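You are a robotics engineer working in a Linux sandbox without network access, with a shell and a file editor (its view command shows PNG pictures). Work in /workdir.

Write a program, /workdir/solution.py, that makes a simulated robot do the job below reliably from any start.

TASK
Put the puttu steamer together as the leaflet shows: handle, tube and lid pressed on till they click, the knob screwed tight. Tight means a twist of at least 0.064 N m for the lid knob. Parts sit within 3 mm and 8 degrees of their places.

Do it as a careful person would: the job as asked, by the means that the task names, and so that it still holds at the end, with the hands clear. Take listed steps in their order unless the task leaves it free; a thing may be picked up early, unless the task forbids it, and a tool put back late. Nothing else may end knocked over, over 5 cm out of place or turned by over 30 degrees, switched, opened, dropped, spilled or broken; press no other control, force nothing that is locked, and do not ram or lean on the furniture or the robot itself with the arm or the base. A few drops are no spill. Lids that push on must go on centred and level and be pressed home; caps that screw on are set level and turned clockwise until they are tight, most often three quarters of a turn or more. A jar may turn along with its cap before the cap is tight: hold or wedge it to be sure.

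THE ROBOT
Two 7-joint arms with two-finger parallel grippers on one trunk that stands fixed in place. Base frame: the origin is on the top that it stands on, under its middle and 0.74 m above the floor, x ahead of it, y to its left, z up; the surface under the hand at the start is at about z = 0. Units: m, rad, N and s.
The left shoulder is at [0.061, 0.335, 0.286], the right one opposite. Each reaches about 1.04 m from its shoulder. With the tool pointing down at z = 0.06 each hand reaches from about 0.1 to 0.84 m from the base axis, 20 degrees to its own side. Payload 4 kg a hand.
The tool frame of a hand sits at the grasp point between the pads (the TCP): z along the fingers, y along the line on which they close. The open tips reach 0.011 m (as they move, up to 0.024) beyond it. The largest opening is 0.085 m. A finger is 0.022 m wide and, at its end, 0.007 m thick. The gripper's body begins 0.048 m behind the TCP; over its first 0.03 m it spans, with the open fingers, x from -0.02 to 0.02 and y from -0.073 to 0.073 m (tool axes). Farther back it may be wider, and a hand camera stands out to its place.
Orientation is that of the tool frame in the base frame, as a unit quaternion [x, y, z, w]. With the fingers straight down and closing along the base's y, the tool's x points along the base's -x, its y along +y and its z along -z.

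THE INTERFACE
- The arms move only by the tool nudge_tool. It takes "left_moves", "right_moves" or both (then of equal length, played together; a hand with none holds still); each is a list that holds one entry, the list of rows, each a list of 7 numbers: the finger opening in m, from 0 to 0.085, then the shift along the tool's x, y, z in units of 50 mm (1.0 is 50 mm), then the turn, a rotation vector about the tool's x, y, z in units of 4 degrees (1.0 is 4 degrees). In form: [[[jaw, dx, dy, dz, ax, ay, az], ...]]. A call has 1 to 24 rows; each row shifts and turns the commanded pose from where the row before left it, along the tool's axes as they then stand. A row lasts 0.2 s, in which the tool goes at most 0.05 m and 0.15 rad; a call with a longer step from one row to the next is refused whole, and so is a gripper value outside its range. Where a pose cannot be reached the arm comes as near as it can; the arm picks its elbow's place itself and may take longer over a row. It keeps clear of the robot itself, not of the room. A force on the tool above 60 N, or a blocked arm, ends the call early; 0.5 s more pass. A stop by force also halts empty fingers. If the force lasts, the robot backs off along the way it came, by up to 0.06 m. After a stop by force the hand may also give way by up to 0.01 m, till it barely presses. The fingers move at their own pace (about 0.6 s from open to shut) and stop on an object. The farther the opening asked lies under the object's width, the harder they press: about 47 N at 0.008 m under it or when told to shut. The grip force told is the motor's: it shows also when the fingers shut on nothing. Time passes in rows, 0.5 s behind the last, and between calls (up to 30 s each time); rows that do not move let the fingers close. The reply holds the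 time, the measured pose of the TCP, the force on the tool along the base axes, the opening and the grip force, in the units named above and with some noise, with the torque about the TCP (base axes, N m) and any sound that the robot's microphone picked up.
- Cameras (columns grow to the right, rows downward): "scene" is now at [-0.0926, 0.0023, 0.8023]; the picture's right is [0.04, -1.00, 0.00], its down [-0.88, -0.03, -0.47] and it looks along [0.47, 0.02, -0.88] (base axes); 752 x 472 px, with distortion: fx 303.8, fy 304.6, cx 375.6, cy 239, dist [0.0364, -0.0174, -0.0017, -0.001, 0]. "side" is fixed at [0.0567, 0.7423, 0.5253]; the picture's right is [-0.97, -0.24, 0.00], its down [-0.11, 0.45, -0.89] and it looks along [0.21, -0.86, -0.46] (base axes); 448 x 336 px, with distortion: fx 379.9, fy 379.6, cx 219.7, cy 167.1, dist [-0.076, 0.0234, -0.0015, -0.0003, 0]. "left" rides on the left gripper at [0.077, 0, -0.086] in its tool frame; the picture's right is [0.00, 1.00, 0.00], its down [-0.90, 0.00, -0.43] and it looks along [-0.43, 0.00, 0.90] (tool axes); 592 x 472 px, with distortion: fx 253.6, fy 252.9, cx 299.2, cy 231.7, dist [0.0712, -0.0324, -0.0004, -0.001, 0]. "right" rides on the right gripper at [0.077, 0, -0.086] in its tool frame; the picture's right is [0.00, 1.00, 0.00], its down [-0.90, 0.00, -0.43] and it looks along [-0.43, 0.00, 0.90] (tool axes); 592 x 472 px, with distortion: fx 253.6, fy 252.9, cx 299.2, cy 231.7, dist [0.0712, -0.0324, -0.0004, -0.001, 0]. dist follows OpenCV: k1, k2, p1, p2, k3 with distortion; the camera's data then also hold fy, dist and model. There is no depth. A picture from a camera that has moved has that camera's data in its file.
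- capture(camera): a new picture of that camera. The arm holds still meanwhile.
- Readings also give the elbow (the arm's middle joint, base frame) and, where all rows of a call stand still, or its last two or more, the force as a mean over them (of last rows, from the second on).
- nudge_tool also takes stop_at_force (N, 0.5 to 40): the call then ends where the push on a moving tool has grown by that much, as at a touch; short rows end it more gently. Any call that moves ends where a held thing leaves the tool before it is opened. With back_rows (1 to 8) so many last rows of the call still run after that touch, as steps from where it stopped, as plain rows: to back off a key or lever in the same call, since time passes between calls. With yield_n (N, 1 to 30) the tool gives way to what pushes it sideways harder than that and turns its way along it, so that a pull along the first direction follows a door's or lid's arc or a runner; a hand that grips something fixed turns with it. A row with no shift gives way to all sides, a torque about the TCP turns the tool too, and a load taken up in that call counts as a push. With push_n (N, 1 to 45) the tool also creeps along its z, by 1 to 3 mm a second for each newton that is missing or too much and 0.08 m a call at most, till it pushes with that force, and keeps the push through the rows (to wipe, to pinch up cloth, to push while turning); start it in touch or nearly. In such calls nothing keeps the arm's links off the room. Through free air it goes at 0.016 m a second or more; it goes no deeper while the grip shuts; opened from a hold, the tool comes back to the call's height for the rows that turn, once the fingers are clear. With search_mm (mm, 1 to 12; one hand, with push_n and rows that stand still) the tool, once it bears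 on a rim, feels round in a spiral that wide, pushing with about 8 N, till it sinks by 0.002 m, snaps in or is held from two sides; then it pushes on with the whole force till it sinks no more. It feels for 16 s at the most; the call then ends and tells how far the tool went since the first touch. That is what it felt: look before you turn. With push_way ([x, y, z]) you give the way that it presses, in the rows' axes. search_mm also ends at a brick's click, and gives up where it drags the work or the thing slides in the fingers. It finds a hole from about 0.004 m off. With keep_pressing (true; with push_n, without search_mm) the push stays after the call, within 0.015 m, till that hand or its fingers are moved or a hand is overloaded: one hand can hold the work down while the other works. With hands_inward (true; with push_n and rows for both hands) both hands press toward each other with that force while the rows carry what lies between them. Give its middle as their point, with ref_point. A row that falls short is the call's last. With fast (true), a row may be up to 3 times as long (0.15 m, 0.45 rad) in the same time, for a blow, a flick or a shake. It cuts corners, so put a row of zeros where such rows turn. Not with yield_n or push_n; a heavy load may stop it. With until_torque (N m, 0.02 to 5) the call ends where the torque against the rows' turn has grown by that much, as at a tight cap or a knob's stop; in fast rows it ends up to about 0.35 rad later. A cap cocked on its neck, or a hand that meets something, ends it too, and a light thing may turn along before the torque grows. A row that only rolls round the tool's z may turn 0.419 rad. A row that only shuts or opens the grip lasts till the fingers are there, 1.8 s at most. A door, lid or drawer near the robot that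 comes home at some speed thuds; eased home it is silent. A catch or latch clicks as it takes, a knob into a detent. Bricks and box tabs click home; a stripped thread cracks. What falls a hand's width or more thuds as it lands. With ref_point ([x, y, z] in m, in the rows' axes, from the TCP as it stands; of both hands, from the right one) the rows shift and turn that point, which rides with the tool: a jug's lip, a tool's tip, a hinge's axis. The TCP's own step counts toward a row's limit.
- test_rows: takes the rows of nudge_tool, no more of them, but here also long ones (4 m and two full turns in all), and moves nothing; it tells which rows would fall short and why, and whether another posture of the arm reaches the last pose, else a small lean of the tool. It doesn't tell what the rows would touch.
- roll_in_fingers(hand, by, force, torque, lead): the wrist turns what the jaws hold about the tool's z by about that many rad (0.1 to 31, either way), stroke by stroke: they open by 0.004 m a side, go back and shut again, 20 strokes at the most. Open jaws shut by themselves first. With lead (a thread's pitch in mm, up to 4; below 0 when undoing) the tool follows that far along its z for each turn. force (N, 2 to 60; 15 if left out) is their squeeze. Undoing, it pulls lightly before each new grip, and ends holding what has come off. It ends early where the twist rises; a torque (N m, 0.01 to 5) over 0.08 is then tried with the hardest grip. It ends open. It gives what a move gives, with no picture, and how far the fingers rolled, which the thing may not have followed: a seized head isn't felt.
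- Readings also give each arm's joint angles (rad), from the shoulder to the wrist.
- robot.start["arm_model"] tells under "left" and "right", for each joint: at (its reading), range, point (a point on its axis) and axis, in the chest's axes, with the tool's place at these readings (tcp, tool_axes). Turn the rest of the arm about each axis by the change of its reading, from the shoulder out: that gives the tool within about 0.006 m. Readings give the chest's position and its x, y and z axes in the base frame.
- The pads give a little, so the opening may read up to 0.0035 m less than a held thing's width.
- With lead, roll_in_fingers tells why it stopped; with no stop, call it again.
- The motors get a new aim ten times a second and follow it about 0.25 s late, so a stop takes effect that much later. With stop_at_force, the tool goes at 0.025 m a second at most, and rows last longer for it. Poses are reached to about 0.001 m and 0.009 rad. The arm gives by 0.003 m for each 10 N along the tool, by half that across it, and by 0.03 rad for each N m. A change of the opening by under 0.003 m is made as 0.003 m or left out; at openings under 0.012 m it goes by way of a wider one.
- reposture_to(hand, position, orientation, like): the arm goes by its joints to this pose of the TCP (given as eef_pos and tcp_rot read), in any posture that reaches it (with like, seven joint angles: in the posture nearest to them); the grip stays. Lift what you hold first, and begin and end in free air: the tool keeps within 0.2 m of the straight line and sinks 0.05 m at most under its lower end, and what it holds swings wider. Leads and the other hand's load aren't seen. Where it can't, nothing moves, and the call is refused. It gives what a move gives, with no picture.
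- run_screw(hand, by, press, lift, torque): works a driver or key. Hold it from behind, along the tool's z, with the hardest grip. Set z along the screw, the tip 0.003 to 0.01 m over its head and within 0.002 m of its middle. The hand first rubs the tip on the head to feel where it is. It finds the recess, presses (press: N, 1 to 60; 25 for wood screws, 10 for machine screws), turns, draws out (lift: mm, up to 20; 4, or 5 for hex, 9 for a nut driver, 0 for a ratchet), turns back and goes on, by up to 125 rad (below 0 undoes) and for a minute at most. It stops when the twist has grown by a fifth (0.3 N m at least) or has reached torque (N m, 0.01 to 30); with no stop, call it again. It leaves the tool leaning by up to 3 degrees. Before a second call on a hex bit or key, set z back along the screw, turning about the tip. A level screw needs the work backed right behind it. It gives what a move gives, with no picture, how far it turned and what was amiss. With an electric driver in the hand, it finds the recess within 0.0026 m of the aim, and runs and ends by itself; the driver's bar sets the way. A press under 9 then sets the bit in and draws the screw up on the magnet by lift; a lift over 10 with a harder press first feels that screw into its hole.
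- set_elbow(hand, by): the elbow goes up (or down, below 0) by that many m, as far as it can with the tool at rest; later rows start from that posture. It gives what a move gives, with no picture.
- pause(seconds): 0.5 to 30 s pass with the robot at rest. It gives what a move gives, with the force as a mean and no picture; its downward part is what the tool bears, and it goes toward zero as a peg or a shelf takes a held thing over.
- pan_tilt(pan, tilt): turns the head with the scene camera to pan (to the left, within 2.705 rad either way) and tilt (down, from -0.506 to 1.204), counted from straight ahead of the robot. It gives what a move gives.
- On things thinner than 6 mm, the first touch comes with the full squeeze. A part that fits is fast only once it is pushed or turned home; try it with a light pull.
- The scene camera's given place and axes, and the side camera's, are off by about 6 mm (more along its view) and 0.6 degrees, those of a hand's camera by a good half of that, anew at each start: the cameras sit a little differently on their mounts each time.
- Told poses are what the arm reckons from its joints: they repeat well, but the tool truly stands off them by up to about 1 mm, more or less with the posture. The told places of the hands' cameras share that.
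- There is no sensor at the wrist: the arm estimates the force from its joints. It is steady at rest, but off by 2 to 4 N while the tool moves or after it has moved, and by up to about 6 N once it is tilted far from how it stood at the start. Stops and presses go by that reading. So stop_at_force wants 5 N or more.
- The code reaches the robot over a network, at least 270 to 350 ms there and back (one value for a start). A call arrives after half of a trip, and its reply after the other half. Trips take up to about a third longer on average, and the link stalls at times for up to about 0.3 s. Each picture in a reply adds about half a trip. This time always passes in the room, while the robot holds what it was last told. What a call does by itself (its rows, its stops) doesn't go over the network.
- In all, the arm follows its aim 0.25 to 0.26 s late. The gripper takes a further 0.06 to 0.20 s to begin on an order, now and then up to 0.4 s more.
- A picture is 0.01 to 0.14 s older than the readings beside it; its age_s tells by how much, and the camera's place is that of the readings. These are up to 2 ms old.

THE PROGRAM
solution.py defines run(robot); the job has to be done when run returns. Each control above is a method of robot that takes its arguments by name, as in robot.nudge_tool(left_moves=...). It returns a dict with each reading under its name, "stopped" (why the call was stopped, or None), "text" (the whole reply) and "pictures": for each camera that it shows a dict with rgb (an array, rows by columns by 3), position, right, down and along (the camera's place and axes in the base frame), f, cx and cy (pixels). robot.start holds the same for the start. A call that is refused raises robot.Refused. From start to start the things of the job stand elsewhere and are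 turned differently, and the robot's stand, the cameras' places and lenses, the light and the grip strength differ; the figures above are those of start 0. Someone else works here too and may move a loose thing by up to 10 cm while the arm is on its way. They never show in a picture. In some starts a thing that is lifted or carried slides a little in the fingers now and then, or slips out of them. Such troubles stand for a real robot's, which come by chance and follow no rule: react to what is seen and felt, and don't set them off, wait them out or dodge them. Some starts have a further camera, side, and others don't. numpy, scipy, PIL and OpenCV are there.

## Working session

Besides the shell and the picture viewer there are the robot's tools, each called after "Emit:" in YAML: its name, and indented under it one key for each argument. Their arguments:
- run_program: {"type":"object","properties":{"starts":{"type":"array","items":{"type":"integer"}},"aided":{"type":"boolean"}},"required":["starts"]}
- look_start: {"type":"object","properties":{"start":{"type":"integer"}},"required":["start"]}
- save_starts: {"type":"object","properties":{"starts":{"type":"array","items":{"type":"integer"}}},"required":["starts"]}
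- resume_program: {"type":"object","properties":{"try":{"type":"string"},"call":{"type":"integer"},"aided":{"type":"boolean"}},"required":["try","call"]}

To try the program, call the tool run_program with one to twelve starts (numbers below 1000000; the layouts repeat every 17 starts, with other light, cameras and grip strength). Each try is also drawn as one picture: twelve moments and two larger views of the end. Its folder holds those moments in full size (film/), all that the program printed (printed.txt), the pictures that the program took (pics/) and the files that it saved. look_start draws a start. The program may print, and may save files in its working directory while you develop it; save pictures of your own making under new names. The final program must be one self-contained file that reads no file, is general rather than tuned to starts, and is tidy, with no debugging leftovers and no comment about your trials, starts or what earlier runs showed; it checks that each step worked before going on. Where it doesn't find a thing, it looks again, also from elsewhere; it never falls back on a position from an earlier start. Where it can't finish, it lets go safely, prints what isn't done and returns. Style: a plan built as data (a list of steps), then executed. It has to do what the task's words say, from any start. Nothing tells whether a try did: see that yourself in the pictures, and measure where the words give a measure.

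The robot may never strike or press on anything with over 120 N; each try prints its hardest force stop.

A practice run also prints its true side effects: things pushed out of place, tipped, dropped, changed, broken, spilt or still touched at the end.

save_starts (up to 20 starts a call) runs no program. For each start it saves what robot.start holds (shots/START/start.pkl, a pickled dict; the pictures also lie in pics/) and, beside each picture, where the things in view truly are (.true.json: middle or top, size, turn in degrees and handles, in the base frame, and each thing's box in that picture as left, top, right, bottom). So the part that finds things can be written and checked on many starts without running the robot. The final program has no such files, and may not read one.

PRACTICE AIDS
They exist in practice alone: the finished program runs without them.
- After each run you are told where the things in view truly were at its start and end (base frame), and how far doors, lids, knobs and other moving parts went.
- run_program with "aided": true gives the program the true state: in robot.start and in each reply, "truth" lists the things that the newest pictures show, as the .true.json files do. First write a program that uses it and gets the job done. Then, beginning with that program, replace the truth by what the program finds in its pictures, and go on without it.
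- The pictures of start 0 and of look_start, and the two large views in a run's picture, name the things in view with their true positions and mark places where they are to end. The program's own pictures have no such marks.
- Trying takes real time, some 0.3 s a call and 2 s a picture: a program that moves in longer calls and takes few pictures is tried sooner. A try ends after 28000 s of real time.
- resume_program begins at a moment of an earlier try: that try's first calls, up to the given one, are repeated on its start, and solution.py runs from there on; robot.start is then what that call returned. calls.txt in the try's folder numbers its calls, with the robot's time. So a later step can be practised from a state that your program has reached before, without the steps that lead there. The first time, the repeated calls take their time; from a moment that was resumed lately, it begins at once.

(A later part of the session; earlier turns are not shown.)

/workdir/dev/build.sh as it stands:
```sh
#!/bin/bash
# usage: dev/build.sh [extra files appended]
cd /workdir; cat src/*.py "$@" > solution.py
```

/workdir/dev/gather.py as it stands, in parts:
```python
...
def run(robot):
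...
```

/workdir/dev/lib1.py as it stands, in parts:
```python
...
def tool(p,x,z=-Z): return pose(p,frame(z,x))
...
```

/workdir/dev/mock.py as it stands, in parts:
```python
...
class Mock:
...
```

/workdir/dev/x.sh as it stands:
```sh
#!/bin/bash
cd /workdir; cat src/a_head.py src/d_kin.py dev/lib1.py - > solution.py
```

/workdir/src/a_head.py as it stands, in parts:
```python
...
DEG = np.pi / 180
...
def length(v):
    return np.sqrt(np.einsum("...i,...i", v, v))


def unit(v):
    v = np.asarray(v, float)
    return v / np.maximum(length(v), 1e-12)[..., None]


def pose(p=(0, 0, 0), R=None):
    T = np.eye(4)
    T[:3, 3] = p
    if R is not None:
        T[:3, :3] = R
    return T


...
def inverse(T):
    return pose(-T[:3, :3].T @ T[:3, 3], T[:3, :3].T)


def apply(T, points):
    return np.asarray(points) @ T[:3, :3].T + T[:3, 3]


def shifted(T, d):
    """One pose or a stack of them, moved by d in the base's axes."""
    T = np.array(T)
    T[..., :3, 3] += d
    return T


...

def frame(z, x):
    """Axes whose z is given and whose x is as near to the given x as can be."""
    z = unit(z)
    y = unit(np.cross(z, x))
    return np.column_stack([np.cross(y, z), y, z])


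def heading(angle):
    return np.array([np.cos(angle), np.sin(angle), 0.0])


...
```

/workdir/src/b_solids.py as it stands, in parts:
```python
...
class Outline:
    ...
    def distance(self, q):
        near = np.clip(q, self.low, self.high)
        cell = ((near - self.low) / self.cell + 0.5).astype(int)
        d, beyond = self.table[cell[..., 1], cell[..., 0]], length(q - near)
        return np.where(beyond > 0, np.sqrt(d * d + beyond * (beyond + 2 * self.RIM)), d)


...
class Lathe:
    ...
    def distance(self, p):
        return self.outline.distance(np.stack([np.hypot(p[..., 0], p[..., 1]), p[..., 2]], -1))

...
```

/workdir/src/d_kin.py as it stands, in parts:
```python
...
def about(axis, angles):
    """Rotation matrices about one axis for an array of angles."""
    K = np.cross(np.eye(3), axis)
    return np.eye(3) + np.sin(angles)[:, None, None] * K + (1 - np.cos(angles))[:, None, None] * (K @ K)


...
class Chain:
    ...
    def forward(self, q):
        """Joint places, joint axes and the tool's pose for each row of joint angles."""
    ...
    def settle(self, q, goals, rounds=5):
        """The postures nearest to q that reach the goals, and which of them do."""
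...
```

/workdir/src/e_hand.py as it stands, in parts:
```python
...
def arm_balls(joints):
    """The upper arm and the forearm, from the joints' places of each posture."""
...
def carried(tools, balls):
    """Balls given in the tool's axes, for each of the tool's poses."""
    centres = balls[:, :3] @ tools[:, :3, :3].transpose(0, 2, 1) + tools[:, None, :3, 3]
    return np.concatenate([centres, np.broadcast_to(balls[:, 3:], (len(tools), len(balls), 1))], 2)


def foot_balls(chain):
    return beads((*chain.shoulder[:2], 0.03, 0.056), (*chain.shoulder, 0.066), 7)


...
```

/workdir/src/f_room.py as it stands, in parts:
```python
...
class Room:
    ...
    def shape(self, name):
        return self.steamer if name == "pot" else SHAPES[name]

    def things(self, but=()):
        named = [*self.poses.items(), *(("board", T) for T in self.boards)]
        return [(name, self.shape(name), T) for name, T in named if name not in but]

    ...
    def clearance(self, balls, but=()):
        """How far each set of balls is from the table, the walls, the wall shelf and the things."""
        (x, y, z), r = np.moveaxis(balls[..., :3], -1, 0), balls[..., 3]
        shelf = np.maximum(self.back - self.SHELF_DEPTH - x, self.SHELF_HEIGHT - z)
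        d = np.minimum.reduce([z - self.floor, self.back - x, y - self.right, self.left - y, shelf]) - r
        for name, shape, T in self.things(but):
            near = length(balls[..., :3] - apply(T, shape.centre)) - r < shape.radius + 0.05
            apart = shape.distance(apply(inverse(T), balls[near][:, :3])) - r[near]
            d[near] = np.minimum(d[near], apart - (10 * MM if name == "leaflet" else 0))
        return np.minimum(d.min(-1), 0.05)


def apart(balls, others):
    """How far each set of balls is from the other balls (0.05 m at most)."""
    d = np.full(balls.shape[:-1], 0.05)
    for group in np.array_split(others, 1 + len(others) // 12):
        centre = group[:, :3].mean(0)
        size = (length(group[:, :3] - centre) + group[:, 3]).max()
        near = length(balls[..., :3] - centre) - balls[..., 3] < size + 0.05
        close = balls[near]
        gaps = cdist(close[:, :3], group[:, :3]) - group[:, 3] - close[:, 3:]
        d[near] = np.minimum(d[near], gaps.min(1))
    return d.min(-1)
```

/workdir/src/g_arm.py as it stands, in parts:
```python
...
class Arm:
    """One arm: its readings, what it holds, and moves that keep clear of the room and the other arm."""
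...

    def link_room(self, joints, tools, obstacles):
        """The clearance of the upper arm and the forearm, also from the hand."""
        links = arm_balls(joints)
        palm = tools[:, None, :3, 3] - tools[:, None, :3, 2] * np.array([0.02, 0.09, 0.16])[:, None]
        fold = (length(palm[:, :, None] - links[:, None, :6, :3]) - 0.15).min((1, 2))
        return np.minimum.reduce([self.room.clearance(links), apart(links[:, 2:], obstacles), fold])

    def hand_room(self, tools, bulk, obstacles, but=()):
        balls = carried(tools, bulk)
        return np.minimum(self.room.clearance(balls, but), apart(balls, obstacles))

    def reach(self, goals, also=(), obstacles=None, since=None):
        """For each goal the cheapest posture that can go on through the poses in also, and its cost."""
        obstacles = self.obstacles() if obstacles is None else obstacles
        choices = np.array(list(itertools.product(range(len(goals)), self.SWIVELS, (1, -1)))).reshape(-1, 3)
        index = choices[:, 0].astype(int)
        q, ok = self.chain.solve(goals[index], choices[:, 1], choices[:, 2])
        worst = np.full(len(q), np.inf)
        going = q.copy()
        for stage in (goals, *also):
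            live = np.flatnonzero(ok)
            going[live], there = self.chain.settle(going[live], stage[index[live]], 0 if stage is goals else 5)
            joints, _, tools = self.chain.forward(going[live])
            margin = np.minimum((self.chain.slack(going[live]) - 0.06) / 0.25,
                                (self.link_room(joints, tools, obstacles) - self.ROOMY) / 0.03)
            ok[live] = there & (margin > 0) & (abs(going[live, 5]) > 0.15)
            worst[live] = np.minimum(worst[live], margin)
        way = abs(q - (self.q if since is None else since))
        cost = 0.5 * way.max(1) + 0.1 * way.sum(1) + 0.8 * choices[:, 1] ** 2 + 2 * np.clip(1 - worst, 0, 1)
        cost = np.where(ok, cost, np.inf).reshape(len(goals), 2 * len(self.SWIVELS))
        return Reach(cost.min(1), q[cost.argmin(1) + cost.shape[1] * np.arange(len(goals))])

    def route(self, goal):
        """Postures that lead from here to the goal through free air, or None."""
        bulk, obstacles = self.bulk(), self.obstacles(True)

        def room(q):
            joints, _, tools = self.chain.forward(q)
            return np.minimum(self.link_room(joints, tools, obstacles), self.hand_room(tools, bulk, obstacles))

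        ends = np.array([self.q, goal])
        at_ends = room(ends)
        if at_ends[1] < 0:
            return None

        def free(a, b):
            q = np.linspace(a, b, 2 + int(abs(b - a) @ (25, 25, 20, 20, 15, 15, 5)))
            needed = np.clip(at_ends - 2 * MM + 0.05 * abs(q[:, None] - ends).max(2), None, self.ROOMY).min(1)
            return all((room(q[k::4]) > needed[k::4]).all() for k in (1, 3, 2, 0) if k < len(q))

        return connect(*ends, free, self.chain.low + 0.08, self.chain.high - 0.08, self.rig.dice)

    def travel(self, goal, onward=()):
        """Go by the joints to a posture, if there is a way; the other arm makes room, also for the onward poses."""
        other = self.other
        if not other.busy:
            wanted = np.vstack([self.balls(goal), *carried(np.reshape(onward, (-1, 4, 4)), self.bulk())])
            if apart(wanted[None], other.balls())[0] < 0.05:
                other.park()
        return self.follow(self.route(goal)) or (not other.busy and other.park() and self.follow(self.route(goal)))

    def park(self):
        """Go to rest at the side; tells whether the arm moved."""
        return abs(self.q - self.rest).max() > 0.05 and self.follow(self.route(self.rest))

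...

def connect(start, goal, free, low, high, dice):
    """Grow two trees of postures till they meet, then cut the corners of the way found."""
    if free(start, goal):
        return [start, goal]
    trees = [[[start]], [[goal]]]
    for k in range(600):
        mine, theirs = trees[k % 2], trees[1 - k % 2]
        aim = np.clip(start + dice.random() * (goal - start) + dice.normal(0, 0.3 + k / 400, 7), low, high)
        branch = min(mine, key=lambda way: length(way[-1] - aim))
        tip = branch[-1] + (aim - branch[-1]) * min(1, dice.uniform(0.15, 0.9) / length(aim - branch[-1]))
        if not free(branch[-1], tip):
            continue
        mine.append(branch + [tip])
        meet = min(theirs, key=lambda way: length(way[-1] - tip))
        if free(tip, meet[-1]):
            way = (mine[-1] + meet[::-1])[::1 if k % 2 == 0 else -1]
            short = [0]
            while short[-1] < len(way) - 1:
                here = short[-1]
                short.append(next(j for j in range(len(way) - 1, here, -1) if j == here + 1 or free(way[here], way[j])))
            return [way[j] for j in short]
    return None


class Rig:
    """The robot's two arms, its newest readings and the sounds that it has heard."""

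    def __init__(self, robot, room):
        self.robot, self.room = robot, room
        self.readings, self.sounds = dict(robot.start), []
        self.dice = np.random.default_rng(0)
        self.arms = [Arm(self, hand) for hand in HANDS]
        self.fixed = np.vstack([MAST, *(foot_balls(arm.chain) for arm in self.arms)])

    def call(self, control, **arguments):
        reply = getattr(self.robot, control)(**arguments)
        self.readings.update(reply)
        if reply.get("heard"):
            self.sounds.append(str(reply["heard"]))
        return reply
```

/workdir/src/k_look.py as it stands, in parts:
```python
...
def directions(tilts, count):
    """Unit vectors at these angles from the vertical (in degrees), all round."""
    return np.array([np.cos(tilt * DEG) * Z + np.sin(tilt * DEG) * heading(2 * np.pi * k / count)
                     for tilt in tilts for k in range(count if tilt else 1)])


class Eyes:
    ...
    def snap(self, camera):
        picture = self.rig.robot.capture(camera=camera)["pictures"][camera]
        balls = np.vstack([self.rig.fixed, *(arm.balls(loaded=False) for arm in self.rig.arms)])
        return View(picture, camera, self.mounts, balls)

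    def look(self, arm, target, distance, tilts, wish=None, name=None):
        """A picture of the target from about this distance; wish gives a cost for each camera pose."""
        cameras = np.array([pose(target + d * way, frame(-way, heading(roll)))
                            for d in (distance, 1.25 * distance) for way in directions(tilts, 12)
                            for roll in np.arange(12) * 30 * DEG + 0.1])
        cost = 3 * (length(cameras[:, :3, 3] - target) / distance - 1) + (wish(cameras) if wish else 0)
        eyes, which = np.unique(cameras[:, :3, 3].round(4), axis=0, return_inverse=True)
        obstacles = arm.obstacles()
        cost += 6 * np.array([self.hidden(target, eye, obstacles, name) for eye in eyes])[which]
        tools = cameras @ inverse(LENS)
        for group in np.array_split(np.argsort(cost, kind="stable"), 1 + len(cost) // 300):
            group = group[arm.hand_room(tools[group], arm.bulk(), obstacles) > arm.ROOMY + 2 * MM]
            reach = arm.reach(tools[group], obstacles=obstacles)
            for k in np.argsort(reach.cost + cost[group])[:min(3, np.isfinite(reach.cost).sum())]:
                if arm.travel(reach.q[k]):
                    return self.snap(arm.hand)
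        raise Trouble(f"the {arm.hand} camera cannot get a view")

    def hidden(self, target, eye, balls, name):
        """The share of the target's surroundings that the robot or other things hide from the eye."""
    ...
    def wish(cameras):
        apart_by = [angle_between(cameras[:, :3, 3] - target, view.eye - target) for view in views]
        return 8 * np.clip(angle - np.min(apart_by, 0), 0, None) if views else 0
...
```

View /tmp/m2.png

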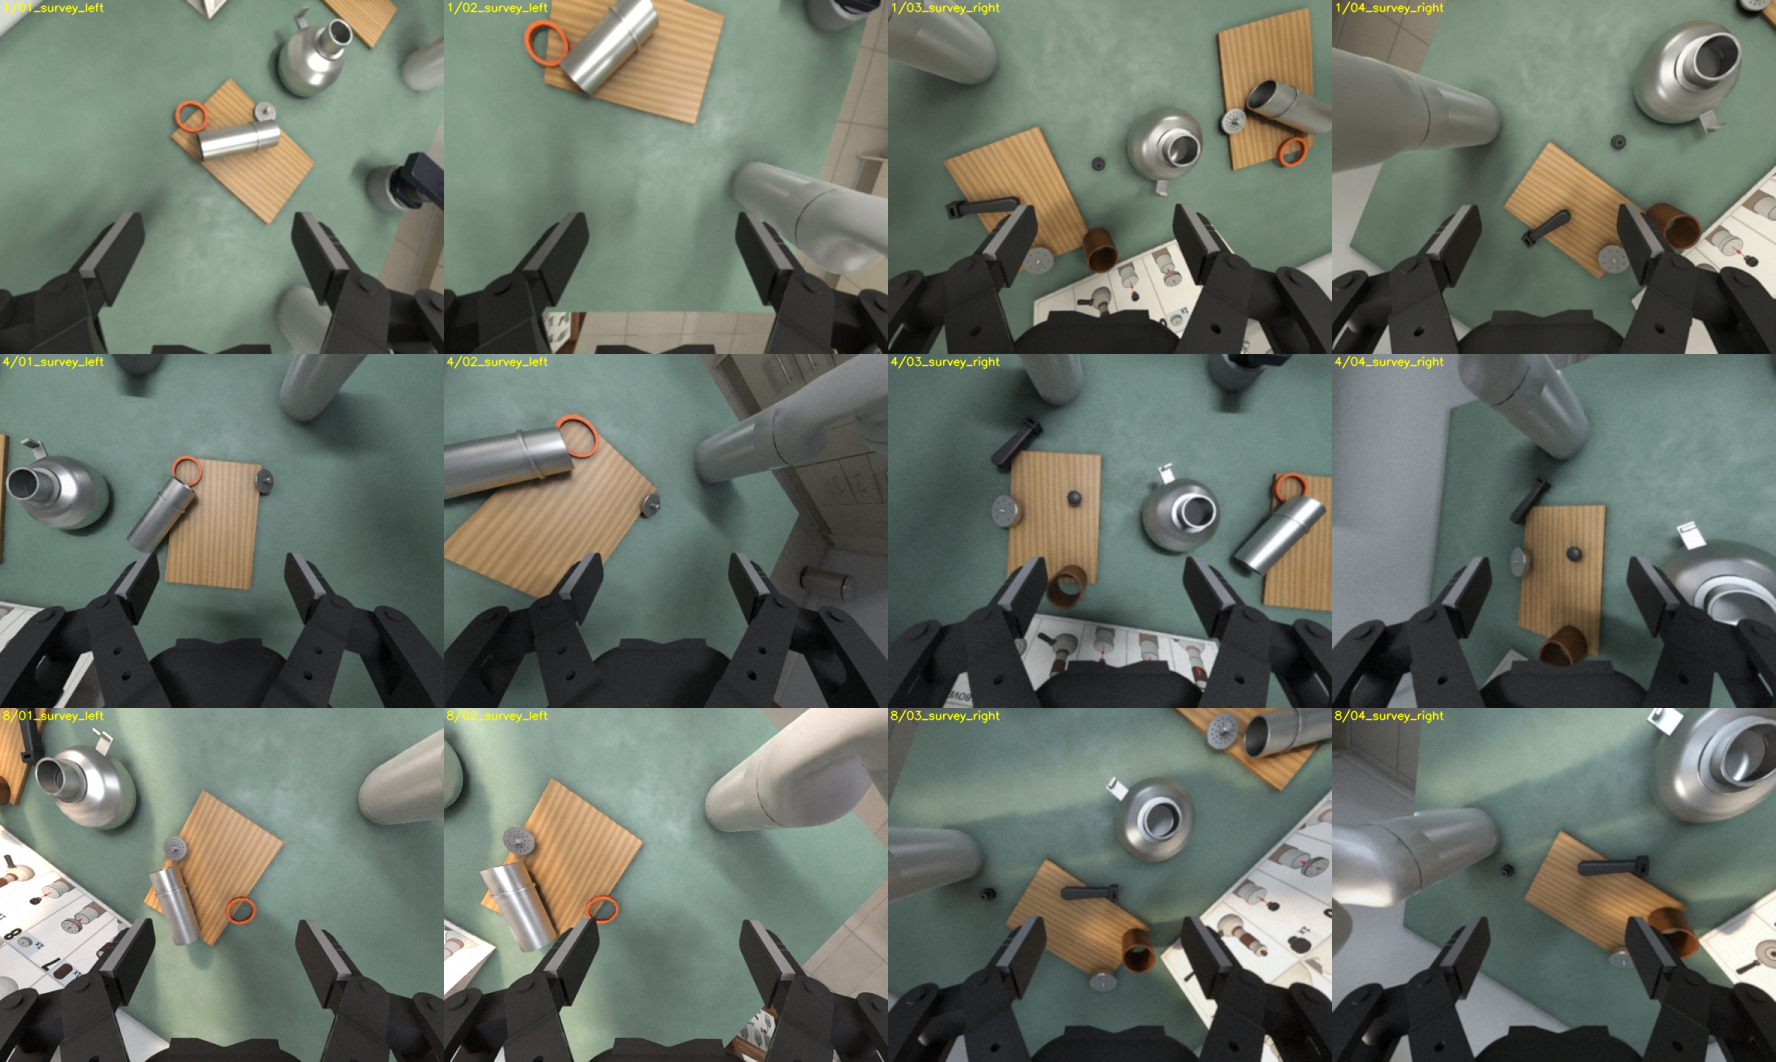

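View /tmp/m.png

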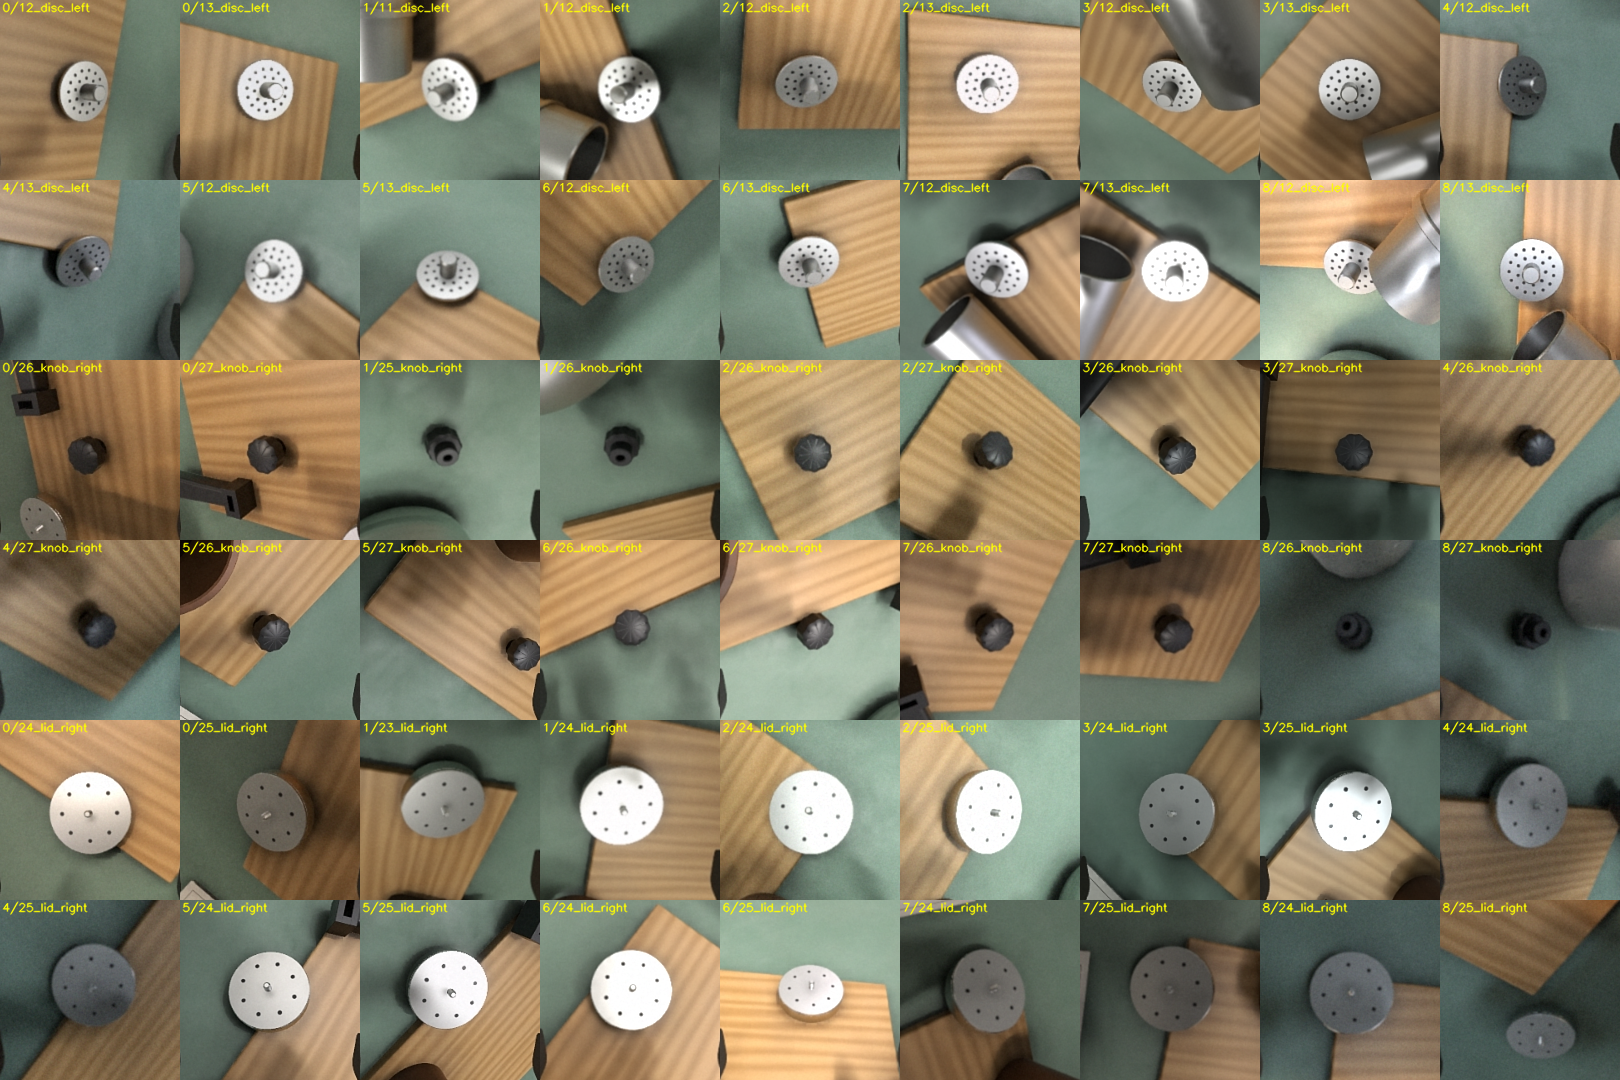

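```bash
cd /workdir; python - <<'EOF'
s=open('src/g_arm.py').read()
s=s.replace('''    def hand_room(self, tools, bulk, obstacles, but=()):
        balls = carried(tools, bulk)
        return np.minimum(self.room.clearance(balls, but), apart(balls, obstacles))
''','''    def hand_room(self, tools, bulk, obstacles, but=()):
        """The clearance of the hand's bulk at each pose, true up to a little over what counts as roomy."""
        clear = np.full(len(tools), 0.05)
        for hull, group in bundles(bulk):
            near = np.arange(len(tools))
            for balls in (hull[None], group):
                placed = carried(tools[near], balls)
                d = np.minimum(self.room.clearance(placed, but), apart(placed, obstacles))
                near, d = near[d < 1.5 * self.ROOMY], d[d < 1.5 * self.ROOMY]
                if not len(near):
                    break
            clear[near] = np.minimum(clear[near], d)
        return clear
''')
s=s.replace('''        cost = 0.5 * way.max(1) + 0.1 * way.sum(1) + 0.8 * choices[:, 1] ** 2 + 2 * np.clip(1 - worst, 0, 1)
''','''        cramped = np.clip(0.25 - self.chain.forward(q)[0][:, 5, 0], 0, None) + 0.1 * np.clip(abs(q[:, 4]) - 1.6, 0, None)
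        cost = (0.5 * way.max(1) + 0.1 * way.sum(1) + 0.8 * choices[:, 1] ** 2 + 8 * cramped
                + 2 * np.clip(1 - worst, 0, 1))
''')
s=s.replace('''        return connect(*ends, free, self.chain.low + 0.08, self.chain.high - 0.08, self.rig.dice)
''','''        tools = self.chain.forward(ends)[2]
        hints = [self.chain.settle(ends, shifted(tools, lift * Z))[0] for lift in (0.06, 0.14, 0.24)]
        return connect(*ends, free, hints, (self.chain.low + 0.08, self.chain.high - 0.08), self.rig.dice)
''')
a=s.index('def connect(');b=s.index('class Rig')
s=s[:a]+'''def connect(start, goal, free, hints, limits, dice):
    """A free way between two postures: straight, by a pair of hinted postures, or where two random trees meet."""
    def shortened(way):
        if len(way) < 3:
            return way
        return way[:1] + shortened(way[next(k for k in range(len(way) - 1, 0, -1) if k == 1 or free(way[0], way[k])):])

    for way in ([start, goal], *([start, *np.clip(pair, *limits), goal] for pair in hints)):
        if all(free(a, b) for a, b in itertools.pairwise(way)):
            return shortened(way)
    trees = [[[start]], [[goal]]]
    for k in range(300):
        mine, theirs = trees[k % 2], trees[1 - k % 2]
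        aim = np.clip(start + dice.random() * (goal - start) + dice.normal(0, 0.3 + k / 300, 7), *limits)
        branch = min(mine, key=lambda way: length(way[-1] - aim))
        tip = branch[-1] + (aim - branch[-1]) * min(1, dice.uniform(0.15, 0.9) / length(aim - branch[-1]))
        if not free(branch[-1], tip):
            continue
        mine.append(branch + [tip])
        meet = min(theirs, key=lambda way: length(way[-1] - tip))
        if free(tip, meet[-1]):
            return shortened((mine[-1] + meet[::-1])[::1 if k % 2 == 0 else -1])
    return None


'''+s[b:]
s=s.replace('''            return all((room(q[k::4]) > needed[k::4]).all() for k in (1, 3, 2, 0) if k < len(q))''','''            return (room(q[::4]) > needed[::4]).all() and (room(q) > needed).all()''')
open('src/g_arm.py','w').write(s)
s=open('src/f_room.py').read()
a=s.index('def apart(')
s=s[:a]+'''def apart(balls, others):
    """How far each set of balls is from the other balls (0.05 m at most)."""
    d = np.full(balls.shape[:-1], 0.05)
    for hull, group in bundles(others):
        near = length(balls[..., :3] - hull[:3]) - balls[..., 3] < hull[3] + 0.05
        if near.any():
            close = balls[near]
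            d[near] = np.minimum(d[near], (cdist(close[:, :3], group[:, :3]) - group[:, 3] - close[:, 3:]).min(1))
    return d.min(-1)
'''
s=s.replace('''            apart = shape.distance(apply(inverse(T), balls[near][:, :3])) - r[near]
            d[near] = np.minimum(d[near], apart - (10 * MM if name == "leaflet" else 0))
''','''            if near.any():
                off = shape.distance(apply(inverse(T), balls[near][:, :3])) - r[near]
                d[near] = np.minimum(d[near], off - (10 * MM if name == "leaflet" else 0))
''')
open('src/f_room.py','w').write(s)
s=open('src/e_hand.py').read()
s=s.replace('''def foot_balls(''','''def bundles(balls):
    """The balls in groups of neighbours, each with a ball that holds the whole group."""
    return split_up(np.ascontiguousarray(balls).tobytes())


@functools.lru_cache(64)
def split_up(data):
    found, waiting = [], [np.frombuffer(data).reshape(-1, 4)]
    while waiting:
        group = waiting.pop()
        low, high = group[:, :3].min(0), group[:, :3].max(0)
        size = (length(group[:, :3] - (low + high) / 2) + group[:, 3]).max()
        if len(group) < 16 or size < 0.075:
            found.append((np.r_[(low + high) / 2, size], group))
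        else:
            axis = np.argmax(high - low)
            lower = group[:, axis] < (low + high)[axis] / 2
            waiting += [group[lower], group[~lower]]
    return found


def foot_balls(''')
open('src/e_hand.py','w').write(s)
s=open('src/k_look.py').read()
s=s.replace('''                if arm.travel(reach.q[k]):
                    return self.snap(arm.hand)
''','''                if arm.travel(reach.q[k]):
                    if not arm.other.busy and self.hidden(target, cameras[group[k], :3, 3], arm.other.balls(), name):
                        arm.other.park()
                    return self.snap(arm.hand)
''')
open('src/k_look.py','w').write(s)
EOF
dev/build.sh dev/gather.py; python -m cProfile -s cumtime dev/mock.py 1 3 | grep -v "^[0-9]* \(pot\|ring\|disc\|tube\|lid\|knob\|sleeve\|handle\|scene\) " | head -50
```

```text
2 survey left 11.965943998235801 cpu 2.8
3 survey left 14.19898447594162 cpu 3.0
4 survey right 16.879471759556278 cpu 3.2
5 survey right 19.118704754046107 cpu 3.4
calls 65
2 survey left 15.580318634355777 cpu 16.4
3 survey left 18.577728308887774 cpu 16.6
4 survey right 21.26178420514787 cpu 16.7
5 survey right 22.85188055597943 cpu 17.0
calls 76
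         37490934 function calls (37475131 primitive calls) in 39.186 seconds

   Ordered by: cumulative time

   ncalls  tottime  percall  cumtime  percall filename:lineno(function)
    387/1    0.004    0.000   39.187   39.187 {built-in method builtins.exec}
        1    0.001    0.001   39.187   39.187 mock.py:1(<module>)
        2    0.013    0.006   38.444   19.222 solution.py:894(run)
       52    0.000    0.000   30.684    0.590 solution.py:906(tryit)
       52    0.146    0.003   30.683    0.590 solution.py:844(look)
       64    0.003    0.000   25.908    0.405 solution.py:640(route)
       64    0.095    0.001   24.694    0.386 solution.py:723(connect)
     5197    0.031    0.000   24.199    0.005 solution.py:644(room)
     4021    0.104    0.000   24.155    0.006 solution.py:653(free)
     5249    0.419    0.000   19.401    0.004 solution.py:603(hand_room)
       53    0.002    0.000   17.987    0.339 solution.py:662(travel)
       16    0.000    0.000   17.431    1.089 solution.py:920(<lambda>)
    49449    3.917    0.000   12.939    0.000 solution.py:518(clearance)
       11    0.000    0.000   10.498    0.954 solution.py:671(park)
       28    0.000    0.000    9.243    0.330 solution.py:927(<lambda>)
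    49502    3.518    0.000    8.380    0.000 solution.py:531(apart)
  1394044    2.935    0.000    6.478    0.000 solution.py:18(length)
     7581    1.750    0.000    5.806    0.001 solution.py:344(forward)
   139374    1.778    0.000    5.778    0.000 numeric.py:1556(cross)
    41637    0.135    0.000    4.268    0.000 solution.py:83(frame)
   467675    1.086    0.000    4.140    0.000 numeric.py:1482(moveaxis)
        8    0.000    0.000    4.010    0.501 solution.py:912(<lambda>)
     5249    0.126    0.000    3.877    0.001 solution.py:596(link_room)
       52    0.027    0.001    3.806    0.073 solution.py:617(reach)
    53123    1.038    0.000    3.541    0.000 solution.py:320(about)
      300    0.252    0.001    2.994    0.010 solution.py:357(settle)
  1394044    0.426    0.000    2.815    0.000 einsumfunc.py:1057(einsum)
   935371    1.630    0.000    2.565    0.000 numeric.py:1420(normalize_axis_tuple)
  1394044    2.390    0.000    2.390    0.000 {built-in method numpy._core._multiarray_umath.c_einsum}
    41090    0.076    0.000    2.335    0.000 solution.py:263(distance)
  1454534    2.309    0.000    2.309    0.000 {method 'reduce' of 'numpy.ufunc' objects}
     3516    0.089    0.000    2.191    0.001 solution.py:864(hidden)
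  1115239    0.464    0.000    2.132    0.000 {method 'any' of 'numpy.ndarray' objects}
       56    0.036    0.001    2.088    0.037 solution.py:369(solve)
   654639    1.771    0.000    1.850    0.000 solution.py:60(apply)
```

```bash
cd /workdir; python - <<'EOF'
s=open('src/g_arm.py').read()
a=s.index('    def link_room(');b=s.index('    def reach(')
s=s[:a]+'''    def clearance(self, balls, obstacles, but=()):
        return np.minimum(self.room.clearance(balls, but), apart(balls, obstacles))

    def link_room(self, joints, tools, obstacles):
        """The clearance of the upper arm and the forearm, also from the hand."""
        links = arm_balls(joints)
        palm = tools[:, None, :3, 3] - tools[:, None, :3, 2] * np.array([0.02, 0.09, 0.16])[:, None]
        fold = (length(palm[:, :, None] - links[:, None, :6, :3]) - 0.15).min((1, 2))
        return np.minimum(self.clearance(links[:, 2:], obstacles).min(1), fold)

    def hand_room(self, tools, bulk, obstacles, but=()):
        """The clearance of the hand's bulk at each pose, told up to a little over what counts as roomy."""
        hulls, groups = bundles(bulk)
        near = (self.clearance(carried(tools, hulls), obstacles, but) < 1.5 * self.ROOMY)[:, groups]
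        clear = np.full(near.shape, 1.5 * self.ROOMY)
        if near.any():
            clear[near] = self.clearance(carried(tools, bulk)[near], obstacles, but)
        return np.minimum(clear.min(1), 1.5 * self.ROOMY)

'''+s[b:]
open('src/g_arm.py','w').write(s)
s=open('src/f_room.py').read()
s=s.replace('"""How far each set of balls is from the table, the walls, the wall shelf and the things."""','"""How far each ball is from the table, the walls, the wall shelf and the things (0.05 m at most)."""')
s=s.replace("return np.minimum(d.min(-1), 0.05)","return np.minimum(d, 0.05)")
a=s.index('def apart(')
s=s[:a]+'''def apart(balls, others):
    """How far each ball is from the other balls (0.05 m at most)."""
    def gaps(a, b):
        return cdist(a[:, :3], b[:, :3]) - a[:, 3:] - b[:, 3]

    flat, (hulls, groups) = balls.reshape(-1, 4), bundles(others)
    near, d = gaps(flat, hulls) < 0.05, np.full(len(flat), 0.05)
    for k in np.flatnonzero(near.any(0)):
        d[near[:, k]] = np.minimum(d[near[:, k]], gaps(flat[near[:, k]], others[groups == k]).min(1))
    return d.reshape(balls.shape[:-1])
'''
open('src/f_room.py','w').write(s)
s=open('src/e_hand.py').read()
a=s.index('def bundles(');b=s.index('def foot_balls')
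s=s[:a]+'''def bundles(balls):
    """Larger balls that each hold a group of neighbours, and the group of each given ball."""
    return split_up(np.ascontiguousarray(balls).tobytes())


@functools.lru_cache(64)
def split_up(data):
    balls = np.frombuffer(data).reshape(-1, 4)
    hulls, groups, waiting = [], np.zeros(len(balls), int), [np.arange(len(balls))]
    while waiting:
        members = waiting.pop()
        centres, radii = balls[members, :3], balls[members, 3]
        low, high = centres.min(0), centres.max(0)
        size = (length(centres - (low + high) / 2) + radii).max()
        if size < max(0.05, 1.3 * radii.max()) or len(members) < 6:
            groups[members] = len(hulls)
            hulls.append(np.r_[(low + high) / 2, size])
        else:
            lower = (centres < (low + high) / 2)[:, np.argmax(high - low)]
            waiting += [members[lower], members[~lower]]
    return np.array(hulls), groups


'''+s[b:]
open('src/e_hand.py','w').write(s)
s=open('src/g_arm.py').read()
s=s.replace("if apart(wanted[None], other.balls())[0] < 0.05:","if apart(wanted, other.balls()).min() < 0.05:")
open('src/g_arm.py','w').write(s)
s=open('src/d_kin.py').read()
s=s.replace("K = np.cross(np.eye(3), axis)","K = np.array([[0, -axis[2], axis[1]], [axis[2], 0, -axis[0]], [-axis[1], axis[0], 0]])")
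open('src/d_kin.py','w').write(s)
s=open('src/a_head.py').read()
s=s.replace('''def frame(z, x):
    """Axes whose z is given and whose x is as near to the given x as can be."""
    z = unit(z)
    y = unit(np.cross(z, x))
    return np.column_stack([np.cross(y, z), y, z])
''','''def frame(z, x):
    """Axes whose z is given and whose x is as near to the given x as can be."""
    z = unit(z)
    y = unit(np.cross(z, x))
    return np.stack(np.broadcast_arrays(np.cross(y, z), y, z), -1)
''')
s=s.replace('''def pose(p=(0, 0, 0), R=None):
    T = np.eye(4)
    T[:3, 3] = p
    if R is not None:
        T[:3, :3] = R
    return T
''','''def pose(p=(0, 0, 0), R=np.eye(3)):
    """A pose, or a stack of them, from places and axes."""
    T = np.zeros(np.broadcast_shapes(np.shape(p)[:-1], np.shape(R)[:-2]) + (4, 4))
    T[..., :3, :3], T[..., :3, 3], T[..., 3, 3] = R, p, 1
    return T
''')
s=s.replace('''    return np.array([np.cos(angle), np.sin(angle), 0.0])''','''    return np.stack([np.cos(angle), np.sin(angle), 0.0 * angle], -1)''')
open('src/a_head.py','w').write(s)
s=open('src/k_look.py').read()
s=s.replace('''        cameras = np.array([pose(target + d * way, frame(-way, heading(roll)))
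                            for d in (distance, 1.25 * distance) for way in directions(tilts, 12)
                            for roll in np.arange(12) * 30 * DEG + 0.1])
        cost = 3 * (length(cameras[:, :3, 3] - target) / distance - 1) + (wish(cameras) if wish else 0)
        eyes, which = np.unique(cameras[:, :3, 3].round(4), axis=0, return_inverse=True)
        obstacles = arm.obstacles()
        cost += 6 * np.array([self.hidden(target, eye, obstacles, name) for eye in eyes])[which]
''','''        obstacles, rolls = arm.obstacles(), heading(np.arange(12) * 30 * DEG + 0.1)
        eyes = target + np.vstack([directions(tilts, 12) * d for d in (distance, 1.25 * distance)])
        cameras = pose(eyes[:, None], frame(target - eyes[:, None], rolls)).reshape(-1, 4, 4)
        cost = [3 * length(eye - target) / distance + 6 * self.hidden(target, eye, obstacles, name) for eye in eyes]
        cost = np.repeat(cost, len(rolls)) + (wish(cameras) if wish else 0)
''')
open('src/k_look.py','w').write(s)
EOF
cat > /tmp/t.py <<'EOF'
import sys,time,os;sys.path[:0]=['/workdir','/workdir/dev'];import solution as s,mock,numpy as np,builtins
os.chdir('/tmp/mock');old=s.Arm.route
def route(self,goal):
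    t=time.time();r=old(self,goal);t=time.time()-t
    if t>0.4 or r is None: sys.stderr.write(f'{self.hand} {t:.1f} {r and len(r)} {self.q} {goal} {self.tool[:3,3]} {"rest" if goal is self.rest else ""}\n')
    return r
s.Arm.route=route
for n in range(0,17,2): t=time.time();m=mock.Mock(s,n);s.run(m);sys.stderr.write(f'== {n} {time.time()-t:.1f} {m.r["time_s"]:.0f}\n')
EOF
dev/build.sh dev/gather.py; python /tmp/t.py >/dev/null
```

```text
left 0.5 None [-0.17 -0.15  0.    1.92  0.    1.37 -0.35] [ 0.85  0.71  0.    1.42 -0.26  1.41 -0.  ] [0.3  0.37 0.33] 
right 0.4 4 [-0.17 -0.16  0.    1.92  0.    1.37 -0.35] [ 0.45  0.59 -0.62  1.7   0.13  1.17  0.43] [ 0.3  -0.37  0.33] 
right 0.5 None [-0.2   0.65  0.    2.01 -0.33  1.03  1.36] [-0.17 -0.16  0.    1.92  0.    1.37 -0.35] [ 0.32 -0.29  0.08] rest
== 0 5.5 159
left 0.4 None [-0.08  0.6  -0.61  1.6   0.15  1.65  1.8 ] [-0.17 -0.15  0.    1.92  0.    1.37 -0.35] [0.33 0.23 0.24] rest
left 0.4 None [-0.08  0.6  -0.61  1.6   0.15  1.65  1.8 ] [-0.17 -0.15  0.    1.92  0.    1.37 -0.35] [0.33 0.23 0.24] rest
left 0.5 None [-0.04  0.59  0.    1.97 -0.36  1.01  1.  ] [-0.17 -0.15  0.    1.92  0.    1.37 -0.35] [0.36 0.25 0.1 ] rest
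right 0.6 None [-0.17 -0.15  0.    1.92  0.    1.37 -0.35] [ 0.35  0.61 -0.61  1.75  0.15  1.27 -0.44] [ 0.3  -0.37  0.33] 
left 0.5 None [-0.04  0.59  0.    1.97 -0.36  1.01  1.  ] [-0.17 -0.15  0.    1.92  0.    1.37 -0.35] [0.36 0.25 0.1 ] rest
right 0.6 None [-0.17 -0.15  0.    1.92  0.    1.37 -0.35] [ 0.23  0.63 -0.6   1.76  0.04  1.24  0.05] [ 0.3  -0.37  0.33] 
left 0.5 None [-0.04  0.59  0.    1.97 -0.36  1.01  1.  ] [-0.17 -0.15  0.    1.92  0.    1.37 -0.35] [0.36 0.25 0.1 ] rest
right 0.4 4 [ 0.43  0.64  0.58  1.88 -0.26  0.96  0.86] [-0.17 -0.15  0.    1.92  0.    1.37 -0.35] [ 0.42 -0.34  0.09] rest
== 2 7.8 160
right 0.4 None [-0.57  0.54 -1.17  1.55  0.5   1.39  2.5 ] [-1.11  0.25 -1.55  2.    0.03  1.2   2.29] [ 0.48 -0.26  0.29] 
right 0.4 None [-0.57  0.54 -1.17  1.55  0.5   1.39  2.5 ] [-1.11  0.25 -1.55  2.    0.03  1.2   2.29] [ 0.48 -0.26  0.29] 
right 0.5 None [ 0.29  0.59 -0.63  1.71  0.27  1.68  2.11] [-0.17 -0.16  0.    1.92  0.    1.37 -0.35] [ 0.27 -0.19  0.23] rest
left 0.5 None [ 0.62  0.67  0.    1.69 -0.14  1.14  2.47] [-0.17 -0.15  0.    1.92  0.    1.37 -0.35] [0.35 0.08 0.11] rest
== 4 7.2 203
left 0.5 None [ 0.13  0.56  0.    1.86 -0.33  0.9   2.07] [-0.17 -0.15  0.    1.92  0.    1.37 -0.35] [0.43 0.2  0.11] rest
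right 0.6 None [-0.17 -0.16  0.    1.92  0.    1.37 -0.35] [-0.04  0.57 -0.65  1.89 -0.08  1.07 -0.18] [ 0.3  -0.37  0.33] 
right 0.5 None [-0.17 -0.16  0.    1.92  0.    1.37 -0.35] [-0.04  0.57 -0.65  1.89 -0.08  1.07 -0.18] [ 0.3  -0.37  0.33] 
== 6 6.2 222
left 0.4 5 [ 0.34  0.61  0.    1.73 -0.15  1.02 -2.34] [-0.17 -0.16  0.    1.92  0.    1.37 -0.35] [0.43 0.15 0.11] rest
right 0.5 3 [-0.17 -0.15  0.    1.92  0.    1.37 -0.35] [ 0.44  0.6   0.    1.64 -0.3   1.28 -1.05] [ 0.3  -0.37  0.33] 
== 8 5.4 204
right 0.4 None [-0.61  0.6  -1.35  1.46  0.58  1.55  2.42] [-1.11  0.25 -1.55  2.    0.03  1.2   2.29] [ 0.48 -0.26  0.32] 
right 0.5 None [-0.61  0.6  -1.35  1.46  0.58  1.55  2.42] [-1.11  0.25 -1.55  2.    0.03  1.2   2.29] [ 0.48 -0.26  0.32] 
right 0.6 None [ 0.29  0.59 -0.63  1.71  0.27  1.68  2.11] [-0.17 -0.16  0.    1.92  0.    1.37 -0.35] [ 0.27 -0.19  0.23] rest
left 0.5 None [-0.17 -0.15  0.    1.92  0.    1.37 -0.35] [ 0.58  0.61  0.    1.62 -0.52  1.07 -0.59] [0.3  0.37 0.33] 
left 0.5 None [-0.17 -0.15  0.    1.92  0.    1.37 -0.35] [ 0.47  0.57  0.    1.81 -0.77  0.95  0.12] [0.3  0.37 0.33] 
right 0.5 None [-0.27  0.59 -0.64  2.05  0.62  0.93  0.33] [-0.17 -0.16  0.    1.92  0.    1.37 -0.35] [ 0.38 -0.32  0.09] rest
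== 10 7.7 191
right 0.4 4 [ 0.03  0.37 -0.63  1.53  0.23  1.32  2.45] [-0.02 -0.13  0.    2.19 -0.39  1.13  2.45] [ 0.44 -0.13  0.29] 
left 0.5 None [-0.09  0.6  -0.61  1.6   0.15  1.65  1.8 ] [-0.17 -0.16  0.    1.92  0.    1.37 -0.35] [0.33 0.23 0.24] rest
right 0.6 None [ 0.31  0.62  0.61  2.14 -0.41  1.04 -1.14] [-0.17 -0.15  0.    1.92  0.    1.37 -0.35] [ 0.28 -0.33  0.09] rest
== 12 6.0 187
left 0.4 None [ 0.06  0.25  0.69  1.42 -0.16  1.53 -2.52] [ 0.6   0.57  0.    1.37  0.2   1.7  -2.24] [0.43 0.51 0.37] 
left 0.5 None [ 0.06  0.25  0.69  1.42 -0.16  1.53 -2.52] [ 0.95  0.17  0.    1.91  0.4   1.32 -2.24] [0.43 0.51 0.37] 
left 0.4 5 [ 0.04  0.66  0.58  2.12 -0.52  1.19 -2.22] [-0.17 -0.15  0.    1.93  0.    1.37 -0.35] [0.28 0.33 0.1 ] rest
== 14 5.7 174
left 0.4 3 [ 0.51  0.58  0.62  1.89 -0.57  0.95  1.3 ] [-0.17 -0.15  0.    1.92  0.    1.37 -0.35] [0.45 0.25 0.11] rest
== 16 4.6 187
```

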